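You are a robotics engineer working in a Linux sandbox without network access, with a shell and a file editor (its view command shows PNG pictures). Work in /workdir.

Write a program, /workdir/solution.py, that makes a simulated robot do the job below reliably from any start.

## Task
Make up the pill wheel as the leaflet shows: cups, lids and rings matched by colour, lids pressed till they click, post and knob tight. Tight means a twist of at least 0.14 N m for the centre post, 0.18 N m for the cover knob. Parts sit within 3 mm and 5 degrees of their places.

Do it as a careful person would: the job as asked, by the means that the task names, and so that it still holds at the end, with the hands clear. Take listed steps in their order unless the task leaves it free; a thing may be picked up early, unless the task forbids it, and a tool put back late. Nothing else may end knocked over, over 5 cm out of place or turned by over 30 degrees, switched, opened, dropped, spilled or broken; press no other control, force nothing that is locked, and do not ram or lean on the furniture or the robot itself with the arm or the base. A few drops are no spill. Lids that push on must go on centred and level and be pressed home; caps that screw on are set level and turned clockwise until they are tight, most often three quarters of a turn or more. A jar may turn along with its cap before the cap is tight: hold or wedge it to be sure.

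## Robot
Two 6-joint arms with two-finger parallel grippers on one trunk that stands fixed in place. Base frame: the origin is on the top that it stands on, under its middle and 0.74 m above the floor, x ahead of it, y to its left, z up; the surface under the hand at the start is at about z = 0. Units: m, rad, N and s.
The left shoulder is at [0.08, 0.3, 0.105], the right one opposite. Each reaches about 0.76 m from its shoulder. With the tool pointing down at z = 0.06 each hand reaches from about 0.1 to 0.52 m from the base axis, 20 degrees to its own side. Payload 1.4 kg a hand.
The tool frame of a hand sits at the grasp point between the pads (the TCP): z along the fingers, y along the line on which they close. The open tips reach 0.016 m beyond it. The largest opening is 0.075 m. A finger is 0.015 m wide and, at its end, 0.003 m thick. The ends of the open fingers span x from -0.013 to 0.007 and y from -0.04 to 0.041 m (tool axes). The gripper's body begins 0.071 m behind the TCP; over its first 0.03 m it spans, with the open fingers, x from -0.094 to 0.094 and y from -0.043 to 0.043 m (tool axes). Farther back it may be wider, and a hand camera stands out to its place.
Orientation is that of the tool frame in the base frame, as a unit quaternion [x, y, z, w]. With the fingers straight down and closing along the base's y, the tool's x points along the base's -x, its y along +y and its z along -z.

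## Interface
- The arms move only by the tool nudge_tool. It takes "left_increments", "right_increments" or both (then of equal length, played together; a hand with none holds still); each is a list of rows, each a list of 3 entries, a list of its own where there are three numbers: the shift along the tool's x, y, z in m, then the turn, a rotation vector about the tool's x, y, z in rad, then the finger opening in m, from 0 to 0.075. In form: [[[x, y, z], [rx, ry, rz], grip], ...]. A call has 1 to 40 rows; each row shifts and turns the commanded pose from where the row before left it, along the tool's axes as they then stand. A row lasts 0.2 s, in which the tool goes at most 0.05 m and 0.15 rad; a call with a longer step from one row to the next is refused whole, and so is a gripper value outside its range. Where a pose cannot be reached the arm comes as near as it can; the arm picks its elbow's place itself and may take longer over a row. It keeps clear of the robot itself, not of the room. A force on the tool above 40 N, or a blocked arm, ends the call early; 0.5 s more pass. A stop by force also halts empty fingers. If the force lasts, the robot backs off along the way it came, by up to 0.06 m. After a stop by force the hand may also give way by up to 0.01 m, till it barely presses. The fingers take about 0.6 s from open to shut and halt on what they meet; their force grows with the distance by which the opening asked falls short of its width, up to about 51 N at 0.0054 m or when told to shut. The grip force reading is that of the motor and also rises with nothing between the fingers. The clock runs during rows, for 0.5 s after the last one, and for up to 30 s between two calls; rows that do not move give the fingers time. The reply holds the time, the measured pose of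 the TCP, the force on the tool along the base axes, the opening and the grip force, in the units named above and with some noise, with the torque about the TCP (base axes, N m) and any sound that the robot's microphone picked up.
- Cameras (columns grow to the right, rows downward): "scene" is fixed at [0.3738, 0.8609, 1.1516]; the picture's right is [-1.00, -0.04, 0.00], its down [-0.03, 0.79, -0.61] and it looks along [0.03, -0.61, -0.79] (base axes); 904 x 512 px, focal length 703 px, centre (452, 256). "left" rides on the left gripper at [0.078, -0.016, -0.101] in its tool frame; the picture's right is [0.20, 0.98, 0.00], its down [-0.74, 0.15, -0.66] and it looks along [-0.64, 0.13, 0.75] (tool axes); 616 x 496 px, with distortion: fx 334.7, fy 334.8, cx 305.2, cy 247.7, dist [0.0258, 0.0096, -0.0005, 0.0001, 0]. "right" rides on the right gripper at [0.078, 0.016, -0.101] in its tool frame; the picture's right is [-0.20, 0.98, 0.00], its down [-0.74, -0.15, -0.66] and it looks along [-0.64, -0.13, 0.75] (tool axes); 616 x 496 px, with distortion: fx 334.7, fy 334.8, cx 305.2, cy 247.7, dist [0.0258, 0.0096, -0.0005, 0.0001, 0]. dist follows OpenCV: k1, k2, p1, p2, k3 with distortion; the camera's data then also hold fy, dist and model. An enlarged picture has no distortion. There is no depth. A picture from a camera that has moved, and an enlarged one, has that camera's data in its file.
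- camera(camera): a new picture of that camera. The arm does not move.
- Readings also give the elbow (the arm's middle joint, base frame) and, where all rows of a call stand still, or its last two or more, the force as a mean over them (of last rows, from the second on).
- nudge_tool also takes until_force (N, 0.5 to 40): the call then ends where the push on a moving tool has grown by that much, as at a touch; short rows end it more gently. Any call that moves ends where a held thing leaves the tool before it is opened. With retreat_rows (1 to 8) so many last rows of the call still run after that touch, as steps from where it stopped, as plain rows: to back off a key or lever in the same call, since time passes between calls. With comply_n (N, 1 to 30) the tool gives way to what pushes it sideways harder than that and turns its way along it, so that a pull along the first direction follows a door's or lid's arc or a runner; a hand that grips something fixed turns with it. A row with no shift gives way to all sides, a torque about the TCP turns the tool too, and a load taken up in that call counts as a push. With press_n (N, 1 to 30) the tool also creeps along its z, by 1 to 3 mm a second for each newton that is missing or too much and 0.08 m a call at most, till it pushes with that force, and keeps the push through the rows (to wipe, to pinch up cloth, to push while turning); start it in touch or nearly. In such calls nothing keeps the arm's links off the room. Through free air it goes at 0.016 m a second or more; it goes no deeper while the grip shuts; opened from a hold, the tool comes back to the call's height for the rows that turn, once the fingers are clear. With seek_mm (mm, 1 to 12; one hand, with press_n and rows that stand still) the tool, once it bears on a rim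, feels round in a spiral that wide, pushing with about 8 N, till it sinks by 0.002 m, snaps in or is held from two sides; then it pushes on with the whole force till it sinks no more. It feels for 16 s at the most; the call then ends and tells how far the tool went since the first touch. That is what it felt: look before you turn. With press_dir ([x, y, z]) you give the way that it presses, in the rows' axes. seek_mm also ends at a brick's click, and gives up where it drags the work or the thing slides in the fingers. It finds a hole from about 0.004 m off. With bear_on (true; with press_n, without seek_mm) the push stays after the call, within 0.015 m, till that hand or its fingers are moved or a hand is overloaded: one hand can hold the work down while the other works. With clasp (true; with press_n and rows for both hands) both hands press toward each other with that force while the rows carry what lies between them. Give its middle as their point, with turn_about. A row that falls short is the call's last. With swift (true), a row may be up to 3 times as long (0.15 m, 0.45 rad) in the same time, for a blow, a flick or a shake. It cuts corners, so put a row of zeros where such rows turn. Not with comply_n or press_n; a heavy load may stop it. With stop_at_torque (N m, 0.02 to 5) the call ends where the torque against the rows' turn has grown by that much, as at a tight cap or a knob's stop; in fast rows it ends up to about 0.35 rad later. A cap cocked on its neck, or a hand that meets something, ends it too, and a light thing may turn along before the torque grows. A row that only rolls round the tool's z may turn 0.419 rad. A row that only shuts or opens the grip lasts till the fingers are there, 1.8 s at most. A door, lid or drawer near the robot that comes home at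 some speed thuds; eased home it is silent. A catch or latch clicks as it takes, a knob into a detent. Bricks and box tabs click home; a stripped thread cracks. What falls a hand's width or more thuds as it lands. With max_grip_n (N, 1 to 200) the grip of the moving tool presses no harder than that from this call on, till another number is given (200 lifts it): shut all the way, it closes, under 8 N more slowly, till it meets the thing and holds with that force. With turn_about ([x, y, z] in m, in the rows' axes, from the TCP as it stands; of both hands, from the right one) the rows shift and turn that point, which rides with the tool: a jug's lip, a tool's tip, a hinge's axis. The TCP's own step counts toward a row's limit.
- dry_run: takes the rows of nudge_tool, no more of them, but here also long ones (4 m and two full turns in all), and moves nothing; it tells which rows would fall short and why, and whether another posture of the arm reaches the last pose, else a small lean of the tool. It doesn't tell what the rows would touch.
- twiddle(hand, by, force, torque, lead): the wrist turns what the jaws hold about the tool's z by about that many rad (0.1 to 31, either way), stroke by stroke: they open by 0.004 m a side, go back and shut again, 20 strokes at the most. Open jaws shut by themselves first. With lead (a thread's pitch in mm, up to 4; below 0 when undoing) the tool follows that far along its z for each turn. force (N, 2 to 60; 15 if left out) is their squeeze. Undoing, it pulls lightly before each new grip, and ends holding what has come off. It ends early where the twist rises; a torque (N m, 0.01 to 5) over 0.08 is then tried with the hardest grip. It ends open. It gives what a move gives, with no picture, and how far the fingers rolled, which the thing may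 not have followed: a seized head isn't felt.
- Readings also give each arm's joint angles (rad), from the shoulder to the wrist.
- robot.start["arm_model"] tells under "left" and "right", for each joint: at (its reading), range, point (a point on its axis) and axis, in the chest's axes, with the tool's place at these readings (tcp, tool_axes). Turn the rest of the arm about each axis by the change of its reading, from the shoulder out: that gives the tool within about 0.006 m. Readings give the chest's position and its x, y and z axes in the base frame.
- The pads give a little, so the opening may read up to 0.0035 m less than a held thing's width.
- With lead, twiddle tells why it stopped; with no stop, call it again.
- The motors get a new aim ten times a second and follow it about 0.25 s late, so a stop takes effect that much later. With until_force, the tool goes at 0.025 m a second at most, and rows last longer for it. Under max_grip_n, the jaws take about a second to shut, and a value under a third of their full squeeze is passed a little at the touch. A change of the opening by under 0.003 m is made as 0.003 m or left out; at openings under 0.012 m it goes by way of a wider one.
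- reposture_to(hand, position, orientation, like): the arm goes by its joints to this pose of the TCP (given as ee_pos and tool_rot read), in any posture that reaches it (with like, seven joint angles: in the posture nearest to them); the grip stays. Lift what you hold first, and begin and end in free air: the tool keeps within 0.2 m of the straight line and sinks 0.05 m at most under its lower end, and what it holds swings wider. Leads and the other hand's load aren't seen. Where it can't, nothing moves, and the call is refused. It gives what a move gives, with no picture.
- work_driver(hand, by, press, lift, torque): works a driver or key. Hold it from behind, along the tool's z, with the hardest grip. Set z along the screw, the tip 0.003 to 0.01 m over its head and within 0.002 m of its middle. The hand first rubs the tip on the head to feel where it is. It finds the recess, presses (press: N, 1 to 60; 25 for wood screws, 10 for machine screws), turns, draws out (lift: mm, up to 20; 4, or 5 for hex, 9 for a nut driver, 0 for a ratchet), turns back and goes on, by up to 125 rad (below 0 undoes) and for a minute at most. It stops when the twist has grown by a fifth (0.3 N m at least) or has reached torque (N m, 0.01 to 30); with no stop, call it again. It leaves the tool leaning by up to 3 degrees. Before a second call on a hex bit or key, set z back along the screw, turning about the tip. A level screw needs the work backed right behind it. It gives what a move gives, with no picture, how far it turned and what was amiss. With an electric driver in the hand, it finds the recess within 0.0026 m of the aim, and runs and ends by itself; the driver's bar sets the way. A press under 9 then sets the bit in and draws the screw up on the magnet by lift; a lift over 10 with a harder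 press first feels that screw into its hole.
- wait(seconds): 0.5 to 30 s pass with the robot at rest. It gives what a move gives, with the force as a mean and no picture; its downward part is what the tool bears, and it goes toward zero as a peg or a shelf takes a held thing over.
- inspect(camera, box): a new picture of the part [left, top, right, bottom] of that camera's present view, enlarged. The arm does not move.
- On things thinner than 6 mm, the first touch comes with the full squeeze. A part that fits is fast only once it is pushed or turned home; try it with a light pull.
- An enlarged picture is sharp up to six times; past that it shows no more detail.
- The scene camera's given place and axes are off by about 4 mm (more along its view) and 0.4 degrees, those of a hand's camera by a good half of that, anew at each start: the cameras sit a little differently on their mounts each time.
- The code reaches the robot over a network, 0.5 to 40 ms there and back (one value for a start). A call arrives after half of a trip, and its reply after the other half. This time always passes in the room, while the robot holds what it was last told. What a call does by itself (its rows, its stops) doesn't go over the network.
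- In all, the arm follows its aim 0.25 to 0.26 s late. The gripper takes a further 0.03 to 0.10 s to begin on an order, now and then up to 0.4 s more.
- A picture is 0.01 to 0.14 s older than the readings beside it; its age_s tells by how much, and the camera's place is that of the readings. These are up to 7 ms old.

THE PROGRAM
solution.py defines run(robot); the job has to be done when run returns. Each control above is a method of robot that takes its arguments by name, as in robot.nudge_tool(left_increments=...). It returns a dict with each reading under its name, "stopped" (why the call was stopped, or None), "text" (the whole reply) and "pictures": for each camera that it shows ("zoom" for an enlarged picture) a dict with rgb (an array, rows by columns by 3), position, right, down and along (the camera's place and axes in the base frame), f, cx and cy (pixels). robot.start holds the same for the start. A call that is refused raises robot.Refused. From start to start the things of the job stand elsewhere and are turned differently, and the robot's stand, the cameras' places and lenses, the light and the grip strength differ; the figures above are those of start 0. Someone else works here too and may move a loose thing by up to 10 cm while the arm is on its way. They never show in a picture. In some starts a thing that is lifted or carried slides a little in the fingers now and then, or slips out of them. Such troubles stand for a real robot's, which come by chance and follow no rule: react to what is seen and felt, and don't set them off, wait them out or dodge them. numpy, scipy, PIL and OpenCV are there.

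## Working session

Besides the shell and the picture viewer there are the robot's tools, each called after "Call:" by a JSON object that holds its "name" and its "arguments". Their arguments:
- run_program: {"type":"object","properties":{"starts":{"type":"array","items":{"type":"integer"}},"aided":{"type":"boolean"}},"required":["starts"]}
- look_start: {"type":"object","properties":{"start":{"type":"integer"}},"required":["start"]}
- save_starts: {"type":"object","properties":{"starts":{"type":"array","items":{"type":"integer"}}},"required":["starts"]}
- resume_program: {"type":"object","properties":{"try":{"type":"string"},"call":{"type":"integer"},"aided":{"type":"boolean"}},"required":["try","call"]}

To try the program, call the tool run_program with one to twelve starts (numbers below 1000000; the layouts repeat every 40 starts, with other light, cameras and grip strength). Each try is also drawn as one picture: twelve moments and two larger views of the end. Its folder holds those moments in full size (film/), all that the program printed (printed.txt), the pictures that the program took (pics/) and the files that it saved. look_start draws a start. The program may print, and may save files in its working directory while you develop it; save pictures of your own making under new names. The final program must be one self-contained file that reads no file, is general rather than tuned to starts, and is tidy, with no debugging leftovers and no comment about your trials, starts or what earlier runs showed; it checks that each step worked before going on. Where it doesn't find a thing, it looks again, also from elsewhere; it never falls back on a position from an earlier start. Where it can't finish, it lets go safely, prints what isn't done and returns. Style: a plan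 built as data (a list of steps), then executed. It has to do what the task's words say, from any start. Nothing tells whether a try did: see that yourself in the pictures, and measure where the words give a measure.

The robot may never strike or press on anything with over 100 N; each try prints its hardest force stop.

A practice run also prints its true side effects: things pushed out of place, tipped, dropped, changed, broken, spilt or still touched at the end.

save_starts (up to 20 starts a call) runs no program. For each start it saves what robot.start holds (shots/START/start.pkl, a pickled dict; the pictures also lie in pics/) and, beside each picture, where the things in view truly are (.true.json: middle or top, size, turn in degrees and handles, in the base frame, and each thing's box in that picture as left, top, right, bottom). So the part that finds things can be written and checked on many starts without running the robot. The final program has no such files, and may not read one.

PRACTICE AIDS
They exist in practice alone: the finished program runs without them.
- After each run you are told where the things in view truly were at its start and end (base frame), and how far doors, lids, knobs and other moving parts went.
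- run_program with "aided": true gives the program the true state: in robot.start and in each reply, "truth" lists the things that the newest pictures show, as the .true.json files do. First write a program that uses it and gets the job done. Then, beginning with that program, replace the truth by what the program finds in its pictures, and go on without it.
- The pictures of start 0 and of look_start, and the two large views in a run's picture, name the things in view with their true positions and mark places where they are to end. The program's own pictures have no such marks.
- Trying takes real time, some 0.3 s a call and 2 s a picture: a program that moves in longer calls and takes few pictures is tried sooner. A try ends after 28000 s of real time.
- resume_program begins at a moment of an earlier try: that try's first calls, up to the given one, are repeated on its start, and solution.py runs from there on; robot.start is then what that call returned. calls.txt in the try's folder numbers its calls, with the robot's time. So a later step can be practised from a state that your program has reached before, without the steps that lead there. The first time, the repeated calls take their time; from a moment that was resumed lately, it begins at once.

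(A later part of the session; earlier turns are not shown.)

```bash
cd /workdir && cat src/a_head.py src/b_view.py src/c_arm.py
```

```text
"""Makes up the pill wheel: post, cups, lids, cover and knob, in the leaflet's order.

The left hand assembles with its fingers upright. Things beyond that reach are
first fetched to a free spot, by the right hand or by the leaning left hand.
Every grasp and every fit is lined up and checked with the hand's own camera.
"""
import itertools
from dataclasses import dataclass
from functools import cached_property, lru_cache

import cv2
import numpy as np
from scipy.optimize import least_squares
from scipy.spatial import ConvexHull
from scipy.spatial.transform import Rotation

# The kit. Outlines are solids of revolution: (radius, height) of each rim, in metres.
COLOURS = ("red", "orange", "yellow", "green", "blue", "purple", "pink")  # clockwise
DECK = 0.014
RING_CIRCLE = 0.058
DISC = ((0.1, 0.0), (0.1, 0.0125), (0.0985, DECK))
RING = ((0.021, DECK), (0.021, DECK + 0.009))
STUD_TOP = 0.025
POST_BODY, POST_TOP = 0.042, 0.068
COVER_RADIUS, COVER_ROOF, BORE_RADIUS = 0.085, 0.042, 0.0037
SEAT_HEIGHTS = {"post": DECK, "cup": DECK, "lid": DECK + 0.022, "cover": DECK + 0.002, "knob": DECK + 0.059}
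SHAPES = {
    "cup": ((0.015, 0.0), (0.01735, 0.002), (0.0174, 0.0215), (0.015, 0.028)),
    "lid": ((0.0178, 0.0), (0.0176, 0.0103), (0.0167, 0.0113)),
    "knob": ((0.0143, 0.0), (0.0147, 0.014), (0.012, 0.018)),
    "post": ((0.0126, 0.0), (0.0124, POST_BODY)),
    "cover": ((0.0169, 0.04), (0.0169, 0.0558), (0.016, 0.057)),  # its hub
}
COLOURLESS = {  # told by their edges alone, those of bore and stud included
    "post": ((0.0, 0.0), *SHAPES["post"], (0.0027, POST_BODY), (0.0027, POST_TOP), (0.0, POST_TOP)),
    "cover": (*SHAPES["cover"], (BORE_RADIUS, 0.057)),
}
HUES = {  # first hue, last hue, least and greatest saturation
    "red": (-6, 16, 0.52, 1.0), "orange": (16, 34, 0.62, 1.0), "yellow": (37, 62, 0.6, 1.0),
    "green": (85, 148, 0.25, 1.0), "teal": (150, 192, 0.25, 1.0), "blue": (198, 245, 0.22, 1.0),
    "purple": (250, 308, 0.22, 1.0), "pink": (312, 367, 0.13, 0.56),
}
HUES_IN_SHEEN = {"red": (4, 14, 0.36, 1.0), "orange": (17, 29.5, 0.48, 1.0), "yellow": (43, 66, 0.42, 1.0)}
WHITE_TINT, GRIPPER_TINT = (1.04, 1.0, 0.93), (1.09, 1.0, 0.85)

UP = np.array([0.0, 0.0, 1.0])
FINGERS_DOWN = np.diag([-1.0, 1.0, -1.0])


class Trouble(Exception):
    """A step did not come out as it should."""


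def turn(vector):
    return cv2.Rodrigues(np.asarray(vector, float))[0]


def turn_vector(matrix):
    return Rotation.from_matrix(matrix).as_rotvec()


def heading(angle):
    return np.array([np.cos(angle), np.sin(angle), 0.0])


def bearing(vector):
    return np.arctan2(vector[1], vector[0])


def wrap(angle):
    return (angle + np.pi) % (2 * np.pi) - np.pi


def span(a, b):
    """Distance between two places, seen from above."""
    return float(np.hypot(a[0] - b[0], a[1] - b[1]))


@dataclass
class Pose:
    R: np.ndarray
    p: np.ndarray

    def __matmul__(self, other):
        if isinstance(other, Pose):
            return Pose(self.R @ other.R, self.R @ other.p + self.p)
        return np.asarray(other, float) @ self.R.T + self.p

    def inverse(self):
        return Pose(self.R.T, -self.R.T @ self.p)

    def shifted(self, by):
        return Pose(self.R, self.p + by)

    @property
    def tilt(self):
        return float(np.arccos(np.clip(self.R[2, 2], -1, 1)))


def standing(place, yaw=0.0):
    return Pose(turn(UP * yaw), np.array(place, float))


def facing(yaw, pitch=0.0):
    """Tool axes with a level closing line, the fingers leaning toward yaw by pitch."""
    return turn(UP * yaw) @ turn([0, -pitch, 0]) @ FINGERS_DOWN


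def ring_place(colour):
    return RING_CIRCLE * heading(-2 * np.pi * COLOURS.index(colour) / len(COLOURS))


# ---------------------------------------------------------------- pictures

class View:
    """A picture without distortion, and the pose of the camera that took it."""

    def __init__(self, picture, gains=(1.0, 1.0, 1.0)):
        self.focal = np.array([picture["f"], picture.get("fy", picture["f"])], float)
        self.centre = np.array([picture["cx"], picture["cy"]], float)
        self.K = np.array([[self.focal[0], 0, self.centre[0]], [0, self.focal[1], self.centre[1]], [0, 0, 1]])
        rgb = np.ascontiguousarray(picture["rgb"])
        if "dist" in picture:
            rgb = cv2.undistort(rgb, self.K, np.array(picture["dist"], float))
        axes = np.array([picture["right"], picture["down"], picture["along"]], float).T
        self.pose = Pose(Rotation.from_matrix(axes).as_matrix(), np.array(picture["position"], float))
        self.size = np.array(rgb.shape[1::-1])
        self.rgb = np.minimum(rgb * np.float32(gains) / 255, 1)
        self.light = self.rgb ** 2.2
        self.tone = cv2.transform(np.log(self.rgb + 0.08), np.array([[1, -1, 0], [0, -1, 1], [0.13, 0.13, 0.13]]))
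        smooth = cv2.GaussianBlur(self.rgb, (0, 0), 0.8)
        self.hue, self.sat, self.val = cv2.split(cv2.cvtColor(smooth, cv2.COLOR_RGB2HSV))
        wood = self.coloured(26, 47, 0.24, 0.6) & (self.val > 0.35)
        enough = wood.mean() > 0.03
        self.wood_val = float(np.percentile(self.val[wood], 60)) if enough else float(np.median(self.val))
        self.wood_sat = float(np.median(self.sat[wood])) if enough else 0.38
        self.masks, self.slants = {}, {}
        self.gripper = self.mask("dark")

    def project(self, points):
        local = (np.asarray(points, float) - self.pose.p) @ self.pose.R
        return local[..., :2] / np.maximum(local[..., 2:], 1e-3) * self.focal + self.centre

    def scale(self, point):
        """Pixels to a metre at that point."""
        return self.focal[0] / max((point - self.pose.p) @ self.pose.R[:, 2], 1e-3)

    def shows(self, point, margin=0.0):
        """Whether the point, with this many metres round it, is inside the picture."""
        pixel, rim = self.project(point), margin * self.scale(point)
        return bool((pixel > rim).all() and (pixel < self.size - rim).all())

    def covered(self, balls):
        """A mask of what these spheres hide."""
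        hidden = np.zeros(self.val.shape, np.float32)
        for *middle, radius in balls:
            if radius * self.scale(middle) < 0.4 * self.focal[0]:
                cv2.circle(hidden, self.project(middle).clip(-5000, 5000).astype(int).tolist(), int(radius * self.scale(middle)), 1, -1)
        return hidden

    def coloured(self, first, last, least, most):
        return ((self.hue - first) % 360 < last - first) & (self.sat > least) & (self.sat <= most)

    def mask(self, paint):
        """How well each pixel agrees with a paint, from 0 to 1."""
        if paint not in self.masks:
            value = self.val / self.wood_val
            if paint in HUES:
                found = self.coloured(*HUES[paint]) & (value > 0.14)
                if paint in HUES_IN_SHEEN:
                    found |= self.coloured(*HUES_IN_SHEEN[paint]) & (value > 0.95)
            elif paint.startswith("pale"):
                first, last = HUES[paint.split()[1]][:2]
                found = self.coloured(first - 8, last + 8, 0.08, 1.0)
            elif paint == "grey":
                found = np.clip((0.85 - self.sat / self.wood_sat) / 0.3, 0, 1) * (value > 0.3) * (value < 1.0)
            elif paint == "clear":
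                found = np.clip((0.85 - self.sat / self.wood_sat) / 0.3, 0, 1) * (value > 0.45)
            elif paint == "paper":
                found = (self.sat < 0.62 * self.wood_sat) & (value > 0.6)
            else:
                found = (value < 0.48) & (self.sat < 0.4)
            self.masks[paint] = found.astype(np.float32)
        return self.masks[paint]

    def edge_slants(self, blur):
        """The slant of the edge at each pixel, as a vector at twice its angle; short where the edge is faint."""
        if blur not in self.slants:
            smooth = cv2.GaussianBlur(np.log(self.rgb + 0.08), (0, 0), blur)
            across, down = (cv2.Sobel(smooth, -1, *order) * blur / 8 for order in ((1, 0), (0, 1)))
            slants = np.dstack([(down ** 2 - across ** 2).sum(2), -2 * (across * down).sum(2)])
            self.slants[blur] = slants / ((across ** 2 + down ** 2).sum(2, keepdims=True) + 0.0003)
        return self.slants[blur]


def white_balance(colours, tint):
    """Gains for red, green and blue that give these colours the tint they have in plain light."""
    levels = np.log(colours.reshape(-1, 3) + 0.004)
    cast = np.median(levels - levels[:, 1:2], axis=0) - np.log(tint)
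    return np.exp(-0.8 * (cast - cast.mean()))


class Camera:
    """A camera, freed of its colour cast. That shows on the white points named, or else on the hand's own gripper."""

    def __init__(self, robot, name, whites=None):
        self.robot, self.name = robot, name
        first = View(robot.start["pictures"][name])
        self.given, self.focal, self.centre, self.size = first.pose, first.focal, first.centre, first.size
        if whites is None:
            self.gains = white_balance(first.rgb[-70:-6, self.size[0] // 3:-self.size[0] // 3], GRIPPER_TINT)
        else:
            colours = [colour for colour in sample(first.rgb, first.project(whites)) if 0.45 < colour.max() < 0.98]
            self.gains = white_balance(np.array(colours + [WHITE_TINT] * 10), WHITE_TINT)

    def view(self, pose, at=None, radius=0.04):
        """A new picture; enlarged round a point, if one is named, as seen from the camera's pose."""
        if at is None:
            return View(self.robot.camera(camera=self.name)["pictures"][self.name], self.gains)
        local = pose.inverse() @ at
        depth = max(local[2], 0.03)
        half = self.size * np.clip(radius * self.focal[0] * np.linalg.norm(local) / depth ** 2 / self.size[1], 1 / 12, 0.5)
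        middle = np.clip(local[:2] / depth * self.focal + self.centre, half, self.size - half)
        box = np.concatenate([middle - half, middle + half]).round().tolist()
        return View(self.robot.inspect(camera=self.name, box=box)["pictures"]["zoom"], self.gains)

    def look(self, at=None, radius=0.04):
        return self.view(self.given, at, radius)


def sample(image, pixels):
    grid = np.asarray(pixels, np.float32)
    rows = grid.reshape(-1, grid.shape[-2], 2)
    return cv2.remap(image, rows, None, cv2.INTER_LINEAR).reshape(grid.shape[:-1] + image.shape[2:])


def rims(shape, place=(0.0, 0.0, 0.0), count=60):
    angles = np.linspace(0, 2 * np.pi, count, endpoint=False)
    circle = np.stack([np.cos(angles), np.sin(angles), 0 * angles], 1)
    return np.concatenate([circle * radius + UP * height for radius, height in shape]) + place


def silhouette(view, pose, points):
    pixels = view.project(pose @ points).astype(np.float32)
    order = cv2.convexHull(pixels, returnPoints=False)[:, 0]
    return points[order], pixels[order]


def outline(view, pose, points, count=64):
    """Evenly spaced points on a convex solid's outline, their pixels and outward normals."""
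    corners, pixels = silhouette(view, pose, points)
    sides = np.roll(pixels, -1, 0) - pixels
    lengths = np.linalg.norm(sides, axis=1) + 1e-9
    ends = np.cumsum(lengths)
    along = (np.arange(count) + 0.5) * ends[-1] / count
    side = np.searchsorted(ends, along)
    part = (1 - (ends[side] - along) / lengths[side])[:, None]
    spots = corners[side] * (1 - part) + np.roll(corners, -1, 0)[side] * part
    seen = view.project(pose @ spots)
    normals = sides[side][:, ::-1] * [1, -1] / lengths[side][:, None]
    normals *= np.sign(((seen - pixels.mean(0)) * normals).sum(1))[:, None]
    return spots, seen, normals


def paint_tone(view, paint, pixels):
    """The colour that a paint has within this outline, or None if it isn't there."""
    left, top = np.clip(pixels.min(0), 0, view.size).astype(int)
    right, bottom = np.clip(pixels.max(0) + 1, 0, view.size).astype(int)
    inside = np.zeros((bottom - top, right - left), np.uint8)
    if inside.size:
        cv2.fillConvexPoly(inside, (pixels - [left, top]).astype(np.int32), 1)
    tones = view.tone[top:bottom, left:right][inside * view.mask(paint)[top:bottom, left:right] > 0.5]
    return np.median(tones, axis=0) if len(tones) > 10 else None


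def edge_offsets(view, paint, pixels, normals, reach):
    """How far along each normal the paint ends; nan where it doesn't, or where a finger hides it."""
    tone = paint_tone(view, paint, pixels)
    if tone is None:
        return np.full(len(pixels), np.nan)
    steps = np.arange(-reach - 5, reach + 5.1, 0.5)
    line = pixels[:, None] + normals[:, None] * steps[:, None]
    unlike = np.square(sample(view.tone, line) - tone).sum(2)
    total = np.cumsum(1 - np.minimum(unlike / max(np.percentile(unlike[:, -4:].mean(1), 45), 0.01), 1), 1)
    fall = (2 * total[:, 7:-7] - total[:, :-14] - total[:, 14:]) / 7
    near = 1 - 0.4 * (steps[7:-7] / (reach + 2)) ** 2
    best = np.argmax(fall * near, 1)
    rough = steps[7:-7][best] + 0.25
    change = np.square(np.diff(sample(view.light, line), axis=1)).sum(2) + 1e-12
    middles = steps[:-1] + 0.25
    for width in (2.0, 1.5):
        weight = change * np.exp(-0.5 * ((middles - rough[:, None]) / width) ** 2)
        rough = (weight * middles).sum(1) / weight.sum(1)
    beyond = pixels + normals * (rough[:, None] + 4)
    good = ((beyond > 6) & (beyond < view.size - 6)).all(1) & (fall[np.arange(len(best)), best] > 0.2)
    return np.where(good & (sample(view.gripper, beyond) < 0.5), rough, np.nan)


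def fit(view, solids, guess, slack, sway, hidden_by=()):
    """Pulls the outlines of painted solids onto the picture's edges.

    slack (m) and sway (rad) say how far off the guess may be; hidden_by lists pixel
    polygons where no edge is to be taken. Returns the pose and the share of the
    outline in view that lies on an edge.
    """
    middle = np.mean([points.mean(0) for _, points in solids], 0)
    pose, share = guess, 0.0
    widest = max(3.0, min(40.0, np.max(slack) * view.scale(guess @ middle)))
    looseness = np.concatenate([np.broadcast_to(slack, 3), np.broadcast_to(sway, 3)])
    for reach in (widest, 0.6 * widest + 1, 0.25 * widest + 2, 3.0, 2.5):
        shapes = [(paint, silhouette(view, pose, points)[1]) for paint, points in solids]
        found, in_picture, in_all = [], 0, 0
        for index, (paint, points) in enumerate(solids):
            spots, pixels, normals = outline(view, pose, points)
            covers = [s for i, (p, s) in enumerate(shapes) if p == paint and i != index] + list(hidden_by)
            free = np.array([all(cv2.pointPolygonTest(c, tuple(map(float, u)), True) < -3 for c in covers) for u in pixels])
            offsets = edge_offsets(view, paint, pixels, normals, reach)
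            good = free & np.isfinite(offsets)
            in_picture += np.sum(free & ((pixels > 8) & (pixels < view.size - 8)).all(1) & (sample(view.gripper, pixels + 4 * normals) < 0.5))
            in_all += np.sum(free)
            found.append((spots[good], (pixels + normals * offsets[:, None])[good], normals[good]))
        spots, edges, normals = (np.concatenate(column) for column in zip(*found))
< truncated lines 323-327 >
...* normals).sum(1)
            pull = np.stack([((view.project(world + 1e-5 * axis) - edges) * normals).sum(1) - miss for axis in np.eye(3)], 1) / 1e-5
            slopes = np.hstack([pull, np.cross(world - pivot, pull)])
            weights = 1 / (1 + (miss / (0.3 * reach)) ** 2) / max(4.0, 0.1 * reach ** 2)
            moved = np.concatenate([pivot - guess @ middle, turn_vector(pose.R @ guess.R.T)])
            normal = slopes.T @ (slopes * weights[:, None]) + np.diag(looseness ** -2.0)
            step = -np.linalg.solve(normal, slopes.T @ (weights * miss) + moved * looseness ** -2.0)
            R = turn(step[3:]) @ pose.R
            pose = Pose(R, pivot + step[:3] - R @ middle)
        share = np.sum(np.abs(miss) < 1.0 + 0.00025 * view.scale(pivot)) / max(in_picture, 0.75 * in_all / len(solids) ** 0.5)
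    return pose, share


def match(view, paint, points, guess, slack):
    """Slides a solid's silhouette over the picture; returns the pose where it agrees best, and how well."""
    middle = guess @ points.mean(0)
    at = view.project(middle)
    shape = silhouette(view, guess, points)[1] - at
    shrink = min(1.0, 14 / np.abs(shape).max())
    body = np.zeros((45, 45), np.uint8)
    cv2.fillConvexPoly(body, np.round(shape * shrink + 22).astype(np.int32), 1)
    band = cv2.dilate(body, np.ones((9, 9), np.uint8)) - body
    kernel = (body / body.sum() - 0.7 * band / band.sum()).astype(np.float32)
    small = cv2.resize(view.mask(paint), None, fx=shrink, fy=shrink, interpolation=cv2.INTER_AREA)
    score = cv2.filter2D(small, -1, kernel, borderType=cv2.BORDER_CONSTANT)
    pixels = (np.stack(np.indices(score.shape)[::-1], -1) + 0.5) / shrink - 0.5
    score[np.linalg.norm(pixels - at, axis=2) > slack * view.scale(middle) + 1 / shrink] = -1
    best = np.unravel_index(np.argmax(score), score.shape)
    shift = view.pose.R[:, :2] @ (pixels[best] - at) / view.scale(middle)
    ray = (middle + shift - view.pose.p) / np.linalg.norm(middle + shift - view.pose.p)
    return guess.shifted(shift + ray * np.clip(shift[2] / max(-ray[2], 0.1), -slack, slack)), float(score[best])


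def visible_edges(view, pose, profile):
    """Points on the edges of those faces of a turned part that look toward the camera, and the way that each edge runs."""
    eye = pose.inverse() @ view.pose.p
    flank, circles, sides = np.cross(UP, heading(bearing(eye))), [], []
    for face in zip(profile, profile[1:]):
        (lower, bottom), (upper, top) = face
        for radius, height in face:
            out = rims(((1.0, 0.0),), count=int(245 * radius ** 0.5))
            circle = out * radius + UP * height
            circles.append(circle[((eye - circle) * (out * (top - bottom) + UP * (lower - upper))).sum(1) > 0])
        sides += [side * upper * flank + UP * height for side in (-1, 1) for height in np.arange(bottom + 0.002, top, 0.002)]
    circles = np.unique(np.vstack(circles), axis=0)
    return pose @ np.vstack([circles, sides]), np.vstack([np.cross(UP, circles), [0.01 * UP] * len(sides)]) @ pose.R.T


def match_edges(view, profile, guess, slack, sway):
    """Shifts and turns a part till its edges lie on the picture's, whatever their colour; returns the pose and how well."""
    def best_shift(pose, reach, step, depths):
        aside = np.arange(-reach, reach + step / 2, step)
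        grid = np.array(list(itertools.product(aside, aside, depths)))
        shifts = grid[np.hypot(grid[:, 0], grid[:, 1]) < reach + step / 2] @ [*view.pose.R.T[:2], sight_line(pose)]
        points, ways = visible_edges(view, pose, profile)
        slant = 2 * bearing((view.project(points + 0.01 * ways) - view.project(points)).T)
        slants = view.edge_slants(round(max(1.2, 0.45 * step * view.scale(guess @ middle)), 1))
        scores = (sample(slants, view.project(points + shifts[:, None])) * np.c_[np.cos(slant), np.sin(slant)]).sum(2).mean(1)
        return pose.shifted(shifts[np.argmax(scores)]), float(scores.max())

    def best_turn(pose, part, *search):
        sides = (-1, 0, 1) if np.max(sway) > 0.01 else (0,)
        turned = [Pose(turn(np.full(3, side * part) * sway), pose @ middle) @ pose.shifted(-(pose @ middle)) for side in sides]
        return max((best_shift(option, *search) for option in turned), key=lambda pair: pair[1])

    def sight_line(pose):
        return (pose @ middle - view.pose.p) / np.linalg.norm(pose @ middle - view.pose.p)

    middle = UP * np.mean(profile, 0)[1]
    found = [best_turn(guess, 0.55, slack, 0.001, [depth]) for depth in np.linspace(-slack, slack, 7)]
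    for part, step, kept in ((0.3, 0.0005, 3), (0.16, 0.0003, 1), (0.08, 0.0001, 1)):
        found = [best_turn(pose, part, 4 * step, step, np.linspace(-12, 12, 5) * step) for pose, _ in found]
        found = sorted(found, key=lambda pair: -pair[1])[:kept]
    return found[0]


# ---------------------------------------------------------------- arms

UPPER_ARM, FOREARM, WRIST_LINK = 0.264, 0.2522, 0.074
SHOULDER_OUT, SHOULDER_UP, ELBOW_BEND = 0.02, 0.105, 0.2404
CRANK = np.array([0.044, 0.0, 0.1664])  # from the grasp point to the wrist
STOP_WEIGHTS = np.array([1, 1, 0.4, 1, 1, 1])  # a nearly straight elbow has little reach left to give
WIDE_OPEN = 0.075
STILL = [0.0, 0.0, 0.0]
# What an arm's readings may be off by: joint zeros, place and slant of its foot, droop of the wrist, camera mount.
ERROR_SPREAD = np.array([0.02] * 3 + [0.05] * 3 + [0.015] * 3 + [0.008] * 2 + [0.02] * 2 + [0.004] * 3)


def linkage(root, joints):
    """Shoulder, elbow, forearm's end and wrist, and the pose of the tool."""
    swing, lift, elbow, nod, lean, roll = joints
    out = heading(swing)
    pitch = np.pi - ELBOW_BEND - lift - elbow - nod
    links = [root + SHOULDER_OUT * out + SHOULDER_UP * UP]
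    for length, slope in ((UPPER_ARM, lift), (FOREARM, lift + elbow), (WRIST_LINK, np.pi - pitch)):
        links.append(links[-1] + length * (np.sin(slope) * out + np.cos(slope) * UP))
    axes = wrist_axes(swing, pitch, lean, roll)
    return np.array(links), Pose(axes @ FINGERS_DOWN, links[-1] - axes @ CRANK)


def wrist_axes(swing, pitch, lean, roll):
    return turn(UP * swing) @ turn([0, -pitch, 0]) @ turn([lean, 0, 0]) @ turn(UP * roll)


def to_polar(root, pose):
    """Swing and radius of the wrist, height of the grasp point, and the hand's pitch, lean and roll."""
    axes = pose.R @ FINGERS_DOWN
    wrist = pose.p + axes @ CRANK - root
    local = turn(-UP * bearing(wrist)) @ axes
    return np.array([bearing(wrist), np.hypot(wrist[0], wrist[1]), pose.p[2], np.arctan2(-local[0, 2], local[2, 2]),
                     -np.arcsin(np.clip(local[1, 2], -1, 1)), np.arctan2(local[1, 0], local[1, 1])])


def from_polar(root, polar):
    swing, radius, height, pitch, lean, roll = polar
    axes = wrist_axes(swing, pitch, lean, roll)
    place = root + radius * heading(swing) - axes @ CRANK
    return Pose(axes @ FINGERS_DOWN, np.array([place[0], place[1], height]))


def joints_for(root, pose):
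    swing, radius, height, pitch, lean, roll = to_polar(root, pose)
    out = radius - WRIST_LINK * np.sin(pitch) - SHOULDER_OUT
    up = height + (pose.R @ FINGERS_DOWN @ CRANK)[2] + WRIST_LINK * np.cos(pitch) - SHOULDER_UP
    stretch = (out ** 2 + up ** 2 - UPPER_ARM ** 2 - FOREARM ** 2) / (2 * UPPER_ARM * FOREARM)
    elbow = np.arccos(np.clip(stretch, -1, 1))
    lift = np.arctan2(out, up) - np.arctan2(FOREARM * np.sin(elbow), UPPER_ARM + FOREARM * np.cos(elbow))
    return np.array([swing, lift, elbow, np.pi - ELBOW_BEND - pitch - lift - elbow, lean, roll])


def joint_errors(joints, errors):
    pitch = np.pi - ELBOW_BEND - joints[1:4].sum()
    return errors[:6] + [0, 0, 0, errors[11] * np.sin(pitch), errors[12] * np.sin(joints[4]), 0]


class Arm:
    """One arm. Its poses are true ones; what the motors read is corrected by the calibration."""

    def __init__(self, robot, side):
        self.robot, self.side = robot, side
        self.sign = 1 if side == "left" else -1
        self.root = np.array([0.06, 0.3 * self.sign, 0.0])
        back, inward = 2.58, 3.02
        self.lowest = np.array([-inward if self.sign > 0 else -back, -1.53, 0.1, -1.53, -1.53, -2.05])
        self.highest = np.array([back if self.sign > 0 else inward, 2.05, 2.8, 1.53, 1.53, 2.05])
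        self.errors = np.zeros(len(ERROR_SPREAD))
        self.calibrated = False
        self.gap = WIDE_OPEN
        self.load = self.hold = None  # the thing in the hand, and its pose in the tool's axes
        self.hold_as_seen = None
        self.clicked = False
        self.note(robot.start)
        self.camera = Camera(robot, side)
        self.mount = self.reading.inverse() @ self.camera.given
        self.mount_shift = np.zeros(3)

    def note(self, reply):
        self.reply = reply
        self.reading = Pose(Rotation.from_quat(reply[self.side + "_tool_rot"]).as_matrix(),
                            np.array(reply[self.side + "_ee_pos"], float))
        self.opening = reply[self.side + "_opening"]

    def foot(self, errors):
        slant = turn([errors[9], errors[10], 0])
        return Pose(slant, self.root - slant @ self.root + errors[6:9])

    def true_pose(self, reading, errors):
        joints = joints_for(self.root, reading)
        return self.foot(errors) @ linkage(self.root, joints + joint_errors(joints, errors))[1]

    def lens(self, errors):
        """The camera's pose in the tool's axes."""
        return Pose(turn(errors[13:16]) @ self.mount.R, self.mount.p + self.mount_shift)

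    @property
    def pose(self):
        return self.true_pose(self.reading, self.errors)

    def joints(self, pose):
        """What the joints have to read for the tool to be there."""
        true = joints_for(self.root, self.foot(self.errors).inverse() @ pose)
        return true - joint_errors(true - joint_errors(true, self.errors), self.errors)

    def reserve(self, pose):
        """How far the nearest joint stays from its stop, in rad; negative beyond reach."""
        read = self.joints(pose)
        both = np.array([read, read + joint_errors(read, self.errors)])
        return float(min(((both - self.lowest) * STOP_WEIGHTS).min(), (self.highest - both).min()))

    def aim(self, pose):
        """The reading that brings the tool there, or as near as the joints allow."""
        return linkage(self.root, np.clip(self.joints(pose), self.lowest + 0.01, self.highest - 0.01))[1]

    def nearest(self, pose, reserve=0.07):
        """The pose, leaned out and drawn in just enough to be within reach."""
        out = heading(bearing(pose.p - self.root))
        for lean in np.arange(0.0, 0.7, 0.025):
            eased = Pose(turn(np.cross(out, UP) * lean) @ pose.R, pose.p - 0.05 * lean * out)
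            if self.reserve(eased) > reserve:
                return eased
        return self.true_pose(self.aim(pose), self.errors)

    def rows(self, path):
        rows, last = [], self.reading
        for pose in path:
            aim = self.aim(pose)
            for between in line(last, aim, 0.045, 0.14):
                step = last.inverse() @ between
                rows.append([step.p.tolist(), turn_vector(step.R).tolist(), self.gap])
                last = between
        return rows

    def keeps_clear(self, path):
        """Asks the robot whether the arm could follow the path without meeting the robot itself."""
        aims = [self.reading] + [self.aim(pose) for pose in path[::-1][::len(path) // 40 + 1][::-1]]
        steps = [a.inverse() @ b for a, b in zip(aims, aims[1:])]
        rows = [[step.p.tolist(), turn_vector(step.R).tolist(), self.gap] for step in steps]
        return not rows or "would meet" not in self.robot.dry_run(**{self.side + "_increments": rows})["text"]

    def play(self, rows, **options):
        """Runs the rows; tells whether they ended at the torque that the options name."""
        for first in range(0, len(rows), 40):
            self.note(self.robot.nudge_tool(**{self.side + "_increments": rows[first:first + 40]}, **options))
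            self.clicked |= any(sound in self.reply["text"] for sound in ("snap", "click"))
            if self.reply["stopped"]:
                if "stop_at_torque" in options and "torque" in self.reply["stopped"]:
                    return True
                raise Trouble(f"the {self.side} arm {self.reply['stopped']}")
            if "out of reach" in self.reply["text"]:
                break
        return False

    def pause(self, count=1):
        return [[STILL, STILL, self.gap]] * count

    def follow(self, path, **options):
        return self.play(self.rows(path) + self.pause(), **options)

    def move(self, goal, pace=0.02, **options):
        return self.follow(line(self.pose, goal, pace, 0.12), **options)

    def settle(self, goal, within=0.001, tries=4):
        """Nudges the trailing joints on until the tool is at the goal, by half steps once it has overshot."""
        before, part = np.zeros(3), 1.0
        for limit in [within] * tries + [2 * within] * 2:
            miss, swivel = goal.p - self.pose.p, turn_vector(goal.R @ self.pose.R.T)
            if np.linalg.norm(miss * [1, 1, 0.6]) < limit and np.linalg.norm(swivel) < 20 * limit:
                return
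            if miss @ before < -0.6 * before @ before:
                part = 0.6
            before = miss
            self.move(Pose(turn(part * swivel) @ self.pose.R, self.pose.p + part * miss))

    def press(self, force, depth=0.012):
        """Creeps straight down, by about that depth at most, until it pushes with that force."""
        self.play(self.pause(3 + int(depth / 0.0024)), press_n=force, press_dir=(self.pose.R.T @ -UP).tolist())

    def rise(self, height):
        goal = self.nearest(above(self.pose, height), 0.035)
        self.move(goal)
        self.settle(goal, 0.005, tries=2)

    def jaws(self, gap, **options):
        self.gap = float(np.clip(gap, 0, WIDE_OPEN))
        self.play(self.pause(3), **options)

    def grips(self, thing):
        return -0.006 < self.opening - thing.width < 0.002

    def look(self, at=None, radius=0.04):
        view = self.camera.view(self.pose @ self.lens(self.errors), at, radius)
        self.reading = view.pose @ self.mount.inverse()
        view.pose = self.pose @ self.lens(self.errors)
        view.gripper = view.gripper * view.covered(arm_balls(self, self.pose, self.opening)[0] + [0, 0, 0, 0.005])
        return view


def above(pose, height):
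    """Up from a pose of the tool; a leaning hand also draws back a little."""
    return pose.shifted(height * (UP - 0.35 * pose.R[:, 2] * [1, 1, 0]))


def line(start, end, pace, twist):
    """Poses in even steps after start, up to end."""
    shift, swivel = end.p - start.p, turn_vector(end.R @ start.R.T)
    count = int(max(np.linalg.norm(shift) / pace, np.linalg.norm(swivel) / twist)) + 1
    return [Pose(turn(swivel * k / count) @ start.R, start.p + shift * k / count) for k in range(1, count + 1)]
```

```bash
cd /workdir && cat src/d_table.py src/e_survey.py
```

```text
# ---------------------------------------------------------------- the table and the room on it

BULK = {  # radius, bottom and top of the cylinders that enclose each kind of thing
    "cup": ((0.0175, 0.0, 0.028),), "lid": ((0.018, 0.0, 0.011),), "knob": ((0.015, 0.0, 0.018),),
    "post": ((0.013, 0.0, POST_BODY), (0.01, POST_BODY, POST_TOP)),
    "cover": ((COVER_RADIUS, 0.0, COVER_ROOF), (0.017, COVER_ROOF, 0.057)),
}
PAGE_WIDTH, PAGE_HEIGHT, PAGE_LEAN = 0.42, 0.297, 0.49
WALL_BEHIND_PAGE = 0.22
LEDGE_HEIGHT, LEDGE_DEPTH = 0.37, 0.035  # on the wall
TUCKED = 0.21  # from an arm's foot to its wrist
FIXTURES = np.array([[0, 0, 0.05, 0.04], [0, 0, 0.04, 0.1]]  # x, y, radius, top: the mast's foot and the arms' feet
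                    + [[0.06, y, 0.045, 0.15] for y in (-0.3, 0.3)]
                    + [[0.06 + x, y + side, 0.024, 0.012] for y in (-0.3, 0.3) for x in (-0.016, 0.016)
                       for side in (-0.08, -0.05, 0.05, 0.08)])
MAST = np.array([[-0.35 * rise, 0, 0.08 + rise, 0.025] for rise in np.arange(0.02, 0.45, 0.025)])


@dataclass(eq=False)
class Thing:
    """A loose part. Its pose has the origin in the middle of its underside, and z along its axis."""
    kind: str
    paint: str
    pose: Pose = None
    fitted: bool = False
    tried: tuple = ()  # arms and tool axes with which taking it has failed

    def __str__(self):
        return f"{self.paint} {self.kind}" if self.kind in ("cup", "lid") else self.kind

    @cached_property
    def points(self):
        return rims(SHAPES[self.kind])

    @property
    def middle(self):
        return self.pose @ self.points.mean(0)

    @property
    def upright(self):
        return self.pose.tilt < 0.4

    @property
    def radius(self):
        return BULK[self.kind][0][0]

    @property
    def least_share(self):
        """How much of its outline has to be seen. The grey post stands out little."""
        return 0.35 if self.kind == "post" else 0.5

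    @property
    def width(self):
        """Where the fingers take it."""
        return 2 * max(radius for radius, _ in SHAPES[self.kind])

    def pillars(self, pose):
        if pose.tilt < 0.4:
            return [[*pose.p[:2], radius, pose.p[2] + top] for radius, _, top in BULK[self.kind]]
        discs = [(pose @ (UP * height), radius) for radius, bottom, top in BULK[self.kind]
                 for height in np.linspace(bottom, top, 4)]
        return [[*middle[:2], radius, middle[2] + radius] for middle, radius in discs]

    @cached_property
    def shell(self):
        """Points that stand for the thing while it is carried."""
        circles = [(radius, height) for radius, bottom, top in BULK[self.kind] for height in (bottom, top)]
        circles += [(radius, 0.0) for radius in np.arange(0.01, self.radius - 0.01, 0.02)]
        return rims(circles, count=32 if self.kind == "cover" else 8)


@lru_cache(maxsize=64)
def hand_balls(gap, sign):
    """Spheres that fill the fingers, the gripper and its camera: x, y, z in the tool's axes, and radius."""
    balls = []
    for z in (0.0145, 0.008, 0.0, -0.01, -0.022, -0.036, -0.052):
        radius = np.interp(z, (-0.06, -0.04, -0.02, 0.0, 0.016), (0.013, 0.011, 0.0065, 0.003, 0.0015))
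        first, last = 0.007 - radius, z - 0.021 + 1.4 * radius
        for x in np.linspace(first, last, int((first - last) / max(1.3 * radius, 0.005)) + 2):
            balls += [[x, side * (gap / 2 + radius), z, radius] for side in (-1, 1)]
    balls += [[x, side * (gap / 2 + y), -0.06, 0.011] for x in (-0.087, -0.068, -0.003) for y in (0.008, 0.022) for side in (-1, 1)]
    balls += [[x, y, -0.085, 0.02] for x in (-0.076, -0.044, -0.012) for y in (-0.025, 0.0, 0.025)]
    balls += [[-0.044, 0, z, 0.033] for z in (-0.11, -0.14)]
    balls += [[0.03, -0.006 * sign, -0.12, 0.01], [0.055, -0.011 * sign, -0.115, 0.01], [0.084, -0.017 * sign, -0.109, 0.0185]]
    return np.array(balls)


def arm_balls(arm, pose, gap):
    """Spheres for the hand, for wrist and forearm, and for the upper arm."""
    hand = hand_balls(round(gap, 3), arm.sign)
    joints = joints_for(arm.root, pose)
    shoulder, elbow, cuff, wrist = linkage(arm.root, joints)[0]
    ahead = np.cross(wrist - cuff, np.cross(heading(joints[0]), UP)) / -WRIST_LINK
    fore = [wrist, wrist + 0.055 * ahead] + [cuff + (elbow - cuff) * part for part in np.linspace(0, 1, 6)]
    upper = [shoulder + (elbow - shoulder) * part for part in np.linspace(0, 1, 7)]
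    return (np.column_stack([pose @ hand[:, :3], hand[:, 3]]),
            np.column_stack([fore, np.full(len(fore), 0.038)]), np.column_stack([upper, np.full(len(upper), 0.033)]))


def gap_to_pillars(balls, pillars):
    if not len(pillars):
        return 1.0
    aside = np.linalg.norm(balls[:, None, :2] - pillars[:, :2], axis=2) - pillars[:, 2]
    above = balls[:, None, 2] - pillars[:, 3]
    distance = np.hypot(np.maximum(aside, 0), np.maximum(above, 0)) + np.minimum(np.maximum(aside, above), 0)
    return float((distance - balls[:, 3:]).min())


def gap_to_balls(balls, others):
    return float((np.linalg.norm(balls[:, None, :3] - others[:, :3], axis=2) - balls[:, 3:] - others[:, 3]).min())


class Table:
    """What is known to stand on the table."""

    def __init__(self, robot):
        self.robot = robot
        self.left, self.right = self.arms = Arm(robot, "left"), Arm(robot, "right")
        links = [linkage(arm.root, joints_for(arm.root, arm.reading))[0] for arm in self.arms]
        self.scene = Camera(robot, "scene", np.vstack([np.linspace(*ends[k:k + 2], 60)[18:42] for ends in links for k in (0, 1)]))
        self.wheel = None  # its x points to the red ring
        self.leaflet = None  # origin in the middle of the page's lower edge, x out of the page
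        self.last_seen = np.array([0.35, 0.15, 0.0])  # where a search begins
        self.ground = FIXTURES[:, :2].tolist()  # places known to lie on the table
        self.post, self.cover, self.knob = Thing("post", "grey"), Thing("cover", "clear"), Thing("knob", "teal")
        self.cups = {colour: Thing("cup", colour) for colour in COLOURS}
        self.lids = {colour: Thing("lid", colour) for colour in COLOURS}
        self.things = [self.post, *self.cups.values(), *self.lids.values(), self.cover, self.knob]

    def seat(self, thing):
        """Where the thing belongs, in the wheel's axes."""
        centre = ring_place(thing.paint) if thing.kind in ("cup", "lid") else np.zeros(3)
        return centre + UP * SEAT_HEIGHTS[thing.kind]

    def move_wheel(self, pose):
        for thing in self.things:
            if thing.fitted:
                thing.pose = standing(pose @ self.seat(thing))
        self.wheel = pose

    def lose(self, thing):
        self.last_seen, thing.pose, thing.tried = thing.pose.p, None, ()

    def lose_wheel(self):
        self.last_seen, self.wheel = self.wheel.p, None

    def standing_things(self):
        held = [arm.load for arm in self.arms]
        return [thing for thing in self.things if thing.pose is not None and thing not in held]

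    def on_wheel(self, place):
        return self.wheel is not None and span(place, self.wheel.p) < DISC[0][0]

    def missing(self):
        return [thing for thing in self.things if thing.pose is None]

    def other(self, arm):
        return self.right if arm is self.left else self.left

    @property
    def fixtures(self):
        """The robot's own feet, where the calibration has found them to stand."""
        return FIXTURES + np.append(self.left.errors[6:8], (0, 0))

    def pillars(self, without=None):
        pillars = [pillar for thing in self.standing_things() if thing is not without for pillar in thing.pillars(thing.pose)]
        if self.wheel is not None:
            x, y, z = self.wheel.p
            pillars += [[x, y, 0.1, z + DECK], [x, y, 0.004, z + STUD_TOP]]
            pillars += [[*(self.wheel @ ring_place(colour))[:2], RING[1][0], z + RING[1][1]] for colour in COLOURS]
        return np.array(pillars + self.fixtures.tolist())

    def gap_to_leaflet(self, balls):
        if self.leaflet is None:
            return 1.0
        x, y, z = (self.leaflet.inverse() @ balls[:, :3]).T
        beyond = np.array([x * np.cos(PAGE_LEAN) + z * np.sin(PAGE_LEAN), np.abs(y) - PAGE_WIDTH / 2,
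                           z - PAGE_HEIGHT * np.cos(PAGE_LEAN)])
        page = np.linalg.norm(np.maximum(beyond, 0), axis=0) + np.minimum(beyond.max(0), 0)
        wall = x + WALL_BEHIND_PAGE - np.clip(z + balls[:, 3] - LEDGE_HEIGHT, 0, LEDGE_DEPTH)
        return float((np.minimum(page, wall) - balls[:, 3]).min())


def berth(table, arm):
    """Where the arm waits: out to its own side, as far as the wall allows."""
    poses = [from_polar(arm.root, [swing * arm.sign, radius, 0.14, 0, 0, 0]) for radius in (0.29, TUCKED) for swing in (1.5, 1.9)]
    return max(poses, key=lambda pose: min(table.gap_to_leaflet(np.vstack(arm_balls(arm, pose, WIDE_OPEN))), 0.06))


class Room:
    """Tells how much room one arm has at a pose, among the things as they stand now.

    The other arm counts as waiting at its berth, with a wide margin, unless the room is for a move right now.
    """

    def __init__(self, table, arm, target=None, target_pose=None, right_now=False, floor=0.0):
        self.table, self.arm, self.floor, other = table, arm, floor, table.other(arm)
        self.pillars = table.pillars(without=target)
        self.aimed_at = np.array([])
        if target_pose is not None:
            self.aimed_at = np.array(target.pillars(target_pose))
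            self.floor = min((target_pose @ target.shell)[:, 2].min(), 0.008)
        self.balls = np.vstack([MAST, *arm_balls(other, other.pose if right_now else berth(table, other), other.gap)])
        self.balls[:, 3] += 0.0 if right_now else 0.025

    def at(self, pose, gap, carried=None):
        hand, fore, upper = arm_balls(self.arm, pose, gap)
        if carried is not None:
            hand = np.vstack([hand, np.column_stack([pose @ carried, np.zeros(len(carried))])])
        moving = np.vstack([hand, fore])
        # The table and the thing aimed at are well known, so the hand may come nearer to them.
        known = min((moving[:, 2] - moving[:, 3]).min() - self.floor, gap_to_pillars(moving, self.aimed_at))
        return min(3 * known + 0.006, gap_to_pillars(moving, self.pillars), gap_to_balls(np.vstack([moving, upper]), self.balls),
                   gap_to_balls(np.vstack([hand, fore[:2]]), upper) - 0.025, self.table.gap_to_leaflet(moving))


def routes(table, arm, goal):
    """Paths to the goal, best first: up as far as needed, round the arm's foot, drawn in if need be, and down."""
    room = Room(table, arm, right_now=True)
    carried = None if arm.load is None else arm.hold @ arm.load.shell
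    wanted = 0.025 if arm.calibrated else 0.04
    ends = [(pose.p, room.at(pose, arm.gap, carried) - 0.003) for pose in (arm.pose, goal)]
    start, end = (to_polar(arm.root, pose) for pose in (arm.pose, goal))
    hanging = 0.016 if carried is None else max(pose.p[2] - (pose @ carried)[:, 2].min() for pose in (arm.pose, goal))
    lowest = hanging + (POST_TOP + 0.02 if table.missing() else 0.05)
    tight = []
    detours = itertools.product((0.6, 0.32, 0.24, 0.18), np.arange(lowest, 0.22, 0.02))
    for tucked, height in sorted(detours, key=lambda detour: detour[1] - 0.2 * detour[0]):
        corners = [start.copy() for _ in range(3)] + [end.copy() for _ in range(3)]
        for index in (1, 2, 3, 4):
            corners[index][2] = max(corners[index][2], height)
        for index in (2, 3):
            corners[index][1] = min(corners[index][1], tucked)
        path = []
        for a, b in zip(corners, corners[1:]):
            count = int(np.ceil(np.linalg.norm((b - a) / [0.03 / max(a[1], b[1], 0.25), 0.03, 0.025, 0.11, 0.11, 0.135])))
            path += [arm.nearest(from_polar(arm.root, a + (b - a) * k / count)) for k in range(1, count + 1)]
        spare = min((room.at(pose, arm.gap, carried) - min(wanted, *(had + 0.25 * span(pose.p, place) for place, had in ends))
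                     for pose in path), default=0.0)
        if spare >= 0:
            yield path
        elif spare >= 0.008 - wanted:
            tight.append((spare, path))
    yield from (path for _, path in sorted(tight, key=lambda option: -option[0]))


def passable(table, arm, goal, drop=0.0):
    """Whether the hand gets to the goal, the last stretch straight down, without meeting the robot itself."""
    park(table, table.other(arm))
    leeway = [goal.shifted(0.003 * (heading(angle) - UP)) for angle in np.arange(0, 6, 1.5)]
    paths = routes(table, arm, arm.nearest(above(goal, drop)))
    return any(arm.keeps_clear(path + leeway) for path in itertools.islice(paths, 0, 5, 2))


def travel(table, arm, goal):
    """Takes the hand to the goal, or as near as it reaches, with the other arm out of the way."""
    park(table, table.other(arm))
    go(table, arm, goal)


def go(table, arm, goal):
    goal = arm.nearest(goal)
    for _ in range(4):
        path = next(filter(arm.keeps_clear, routes(table, arm, goal)), None) or next(routes(table, arm, goal), None)
        if path is None:
            raise Trouble(f"the {arm.side} arm has no free way")
        arm.follow(path)
        if np.linalg.norm(arm.pose.p - goal.p) < 0.025 and np.linalg.norm(turn_vector(arm.pose.R @ goal.R.T)) < 0.15:
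            return
    raise Trouble(f"the {arm.side} arm falls short")


def park(table, arm):
    if span(arm.pose.p, berth(table, arm).p) > 0.06:
        go(table, arm, berth(table, arm))


# ---------------------------------------------------------------- finding things

CELL = 0.004
GRID = np.stack(np.meshgrid(np.arange(-0.2, 0.92, CELL), np.arange(-0.56, 0.8, CELL), [0.0], indexing="ij"), -1)[:, :, 0]
RANGE_ERROR = {"cup": 0.014, "lid": 0.008, "knob": 0.03, "post": 0.035, "cover": 0.015}  # of a distance told by size


def page_points(across, upward):
    return np.array([[-rise * np.sin(PAGE_LEAN), side, rise * np.cos(PAGE_LEAN)] for side in across for rise in upward])


def in_plain_sight(table, view, leaflet=True):
    """A mask of the picture without the arms and the leaflet."""
    balls = np.vstack([part for arm in table.arms for part in arm_balls(arm, arm.pose, arm.gap)]
                      + [[*arm.root[:2], height, 0.04] for arm in table.arms for height in (0.02, 0.06)])
    free = 1 - view.covered(balls[balls[:, 3] > 0.015] * [1, 1, 1, 1.2])
    if leaflet and table.leaflet is not None:
        page = table.leaflet @ page_points(np.linspace(-0.51, 0.51, 9) * PAGE_WIDTH, np.linspace(0, PAGE_HEIGHT, 7))
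        ahead = [point for point in page if view.scale(point) < view.focal[0] / 0.04]
        if len(ahead) > 2:
            cv2.fillConvexPoly(free, cv2.convexHull(view.project(ahead).astype(np.int32)), 0)
    return free


def from_above(view, image, height):
    """The picture, laid out on the table's grid at that height."""
    return sample(image, view.project(GRID + UP * height))


def disc(radius):
    cells = np.arange(-int(radius / CELL), int(radius / CELL) + 1) * CELL
    return (np.hypot(*np.meshgrid(cells, cells)) <= radius).astype(np.float32)


def mean_round(image, radius):
    return cv2.filter2D(image, -1, disc(radius) / disc(radius).sum(), borderType=cv2.BORDER_CONSTANT)


def find_leaflet(table, view):
    """Fits the leaning page to the paper white in the picture."""
    free = in_plain_sight(table, view, leaflet=False)
    paper = cv2.GaussianBlur(view.mask("paper") * free, (0, 0), 1.5)
    across, upward = np.linspace(-0.5, 0.5, 15) * (PAGE_WIDTH - 0.016), np.linspace(0.008, PAGE_HEIGHT - 0.008, 9)
    page = page_points(across, upward)
    border = np.vstack([page_points(across, (-0.012, PAGE_HEIGHT + 0.012)), page_points(np.array([-0.5, 0.5]) * (PAGE_WIDTH + 0.024), upward)])

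    def share(points, poses):
        cos, sin = np.cos(poses[:, 2:]), np.sin(poses[:, 2:])
        x, y, z = points.T
        pixels = view.project(np.stack([poses[:, :1] + cos * x - sin * y, poses[:, 1:2] + sin * x + cos * y, z + 0 * cos], -1))
        return sample(paper, pixels).sum(1) / (sample(free, pixels).sum(1) + 0.15 * len(points))

    poses = np.array(list(itertools.product(np.arange(0.15, 0.9, 0.04), np.arange(-0.5, 0.55, 0.05), np.pi + np.arange(-1.4, 1.5, 0.2))))
    around = np.array(list(itertools.product((-1, 0, 1), repeat=3))) * [0.02, 0.025, 0.1]
    poses = poses[np.argsort(share(border, poses) - 2 * share(page, poses))[:60]]
    for shrink in (1.0, 1.0, 0.5, 0.5, 0.25, 0.25, 0.12, 0.12):
        trials = (poses[:, None] + shrink * around).reshape(-1, 3)
        scores = (share(page, trials) - share(border, trials)).reshape(len(poses), -1)
        poses += shrink * around[scores.argmax(1)]
    x, y, yaw = poses[scores.max(1).argmax()]
    if scores.max() > 0.3:
        table.leaflet = standing([x, y, 0.0], yaw)


def find_wheel(table, eye, view):
    """Looks for the seven colours in their circle; tells whether they were found."""
    free = in_plain_sight(table, view)
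    paints = [paint for paint, _ in wheel_solids(table)[:len(COLOURS)]]
    maps = [np.minimum(mean_round(from_above(view, view.mask(paint) * free, RING[1][1]), 0.026), 0.12) for paint in paints]
    deck = mean_round(from_above(view, view.mask("paper") * free, DECK), DISC[0][0])
    options = []
    for yaw in np.radians(np.arange(0, 360, 6)):
        offsets = [np.round(turn(UP * yaw) @ ring_place(colour) / CELL).astype(int)[:2] for colour in COLOURS]
        votes = 0.6 * deck + sum(np.roll(found, -offset, (0, 1)) for found, offset in zip(maps, offsets))
        options.append((votes.max(), yaw, np.argmax(votes)))
    votes, yaw, cell = max(options)
    if votes < 0.4:
        return False
    guess = standing(GRID.reshape(-1, 3)[cell], yaw)
    close = eye.look(guess.p, 0.13)
    for slack in (0.014, 0.005):
        guess, share = fit(close, wheel_solids(table), guess, np.array([slack, slack, 0.0005]), np.array([1e-4, 1e-4, 0.15]))
    if share > 0.3:
        table.move_wheel(guess)
    return share > 0.3


def candidates(table, view, free, thing):
    """Places where the picture has a patch of the thing's colour and size that nothing else accounts for."""
    def patches(floor):
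        found = from_above(view, view.mask(thing.paint) * free, floor + BULK[thing.kind][0][2] / 2)
        return mean_round(found, radius) - 0.8 * mean_round(found, 2.2 * radius)

    def within(reach, place):
        return np.linalg.norm(GRID[..., :2] - place[:2], axis=2) < reach

    radius = 0.02 if thing.kind == "post" else thing.radius
    score, floors = patches(0.0), np.zeros(GRID.shape[:2])
    taken = [(0.02, other.middle) for other in table.standing_things() if other is not thing and other.paint == thing.paint]
    taken += [(COVER_RADIUS, other.middle) for other in table.standing_things() if other is table.cover is not thing]
    taken += [(0.105, table.wheel.p)] if table.wheel is not None else []
    for reach, place in taken + [(fixture[2] + 0.01, fixture) for fixture in table.fixtures]:
        score[within(reach, place)] = 0
    if table.cover.fitted:
        roof, height = within(COVER_RADIUS, table.cover.pose.p), table.cover.pose.p[2] + COVER_ROOF
        score[roof], floors[roof] = patches(height)[roof], height
    places = []
    while score.max() > 0.3 and len(places) < 4:
        places.append(GRID.reshape(-1, 3)[np.argmax(score)] + UP * floors.flat[np.argmax(score)])
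        score[within(2 * radius, places[-1])] = 0
    return places


def lying(thing, middle, yaw):
    """The pose of the thing on its side, with its axis toward yaw."""
    axes = turn(UP * yaw) @ turn([0, np.pi / 2, 0])
    return Pose(axes, np.array([middle[0], middle[1], thing.width / 2]) - axes @ thing.points.mean(0))


def locate(view, thing, guess, slack, sway=1e-4, hidden_by=()):
    """The pose of a thing close to the guess, and the share of its outline that is seen there."""
    if thing.kind == "cover":
        return match_edges(view, COLOURLESS["cover"], guess, np.max(slack), 0.0)
    return fit(view, [(thing.paint, thing.points)], guess, slack, sway, hidden_by)


def pinpoint(view, thing, guess, hidden_by=()):
    """Locates a thing that rests at the guess's height, though it may be a centimetre or two from it."""
    slack, sway = 0.03 if thing.kind == "cover" else 0.018, np.array([1e-4, 1e-4, 1e-4 if guess.tilt < 0.4 else 0.22])
    if thing.kind in COLOURLESS:
        pose, share = match_edges(view, COLOURLESS[thing.kind], guess, slack, sway)
    else:
        pose, score = match(view, thing.paint, thing.points, guess, slack)
        pose, share = locate(view, thing, pose, 0.005, sway, hidden_by) if score > 0.3 else (guess, 0.0)
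    middle = thing.points.mean(0)
    distance = np.linalg.norm(pose @ middle - view.pose.p)
    ray, back = (pose @ middle - view.pose.p) / distance, guess @ middle - pose @ middle
    # The distance is told by the thing's size, by the height at which it rests, and by the guess.
    shifts = (0.0, back[2] / min(ray[2], -0.05), back @ ray)
    spreads = np.array([RANGE_ERROR[thing.kind] * distance, 0.002 / ray[2], slack / 2])
    return pose.shifted(ray * np.average(shifts, weights=spreads ** -2)), share


def looks_hollow(view, pose, top):
    inner = view.project(pose @ rims(((0.004, top), (0.007, top), (0.01, top))))
    rim = view.project(pose @ rims(((0.0142, top),)))
    return np.median(sample(view.val, inner)) < 0.85 * np.median(sample(view.val, rim))


def readings(view, thing, place):
    """The ways in which the patch at this place could be the thing, best first: how well each fits, and the pose."""
    pose, share = pinpoint(view, thing, standing(place))
    if thing.kind in ("cup", "lid") and looks_hollow(view, pose, SHAPES[thing.kind][-1][1]) != (thing.kind == "cup"):
        share -= 0.25
    found = [(share, pose)]
    if thing.kind == "post" or thing.kind == "cup" and share < 0.8:
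        found += [pinpoint(view, thing, lying(thing, place, yaw))[::-1] for yaw in np.radians(np.arange(0, 360, 22.5))]
    return sorted(found, key=lambda pair: -pair[0])


def survey(table, eye):
    """Takes a picture and finds in it what is missing, or no longer where it was."""
    view = eye.look()
    if table.wheel is None:
        find_wheel(table, eye, view)
    free = in_plain_sight(table, view)
    loose = [thing for thing in table.things if not thing.fitted and all(arm.load is not thing for arm in table.arms)]
    for thing in loose:
        places = candidates(table, view, free, thing)
        if thing.pose is not None:
            if any(span(place, thing.middle) < thing.radius + 0.004 for place in places) and thing is not table.cover:
                continue
            places = [place for place in places if 0.02 < span(place, thing.middle) < 0.14]
        for place in places:
            close = eye.look(place + thing.points.mean(0), 0.06 if thing is table.cover else 0.05)
            alike = [other for other in table.things if other.paint == thing.paint]
            (score, pose), seen = max(((readings(close, other, place)[0], other) for other in alike), key=lambda pair: pair[0][0])
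            if score > (0.7 if seen.kind in ("cup", "lid") else 0.52) and seen in loose:
                seen.pose = pose
                table.ground.append(pose.p[:2].tolist())
                if seen is thing:
                    break
```

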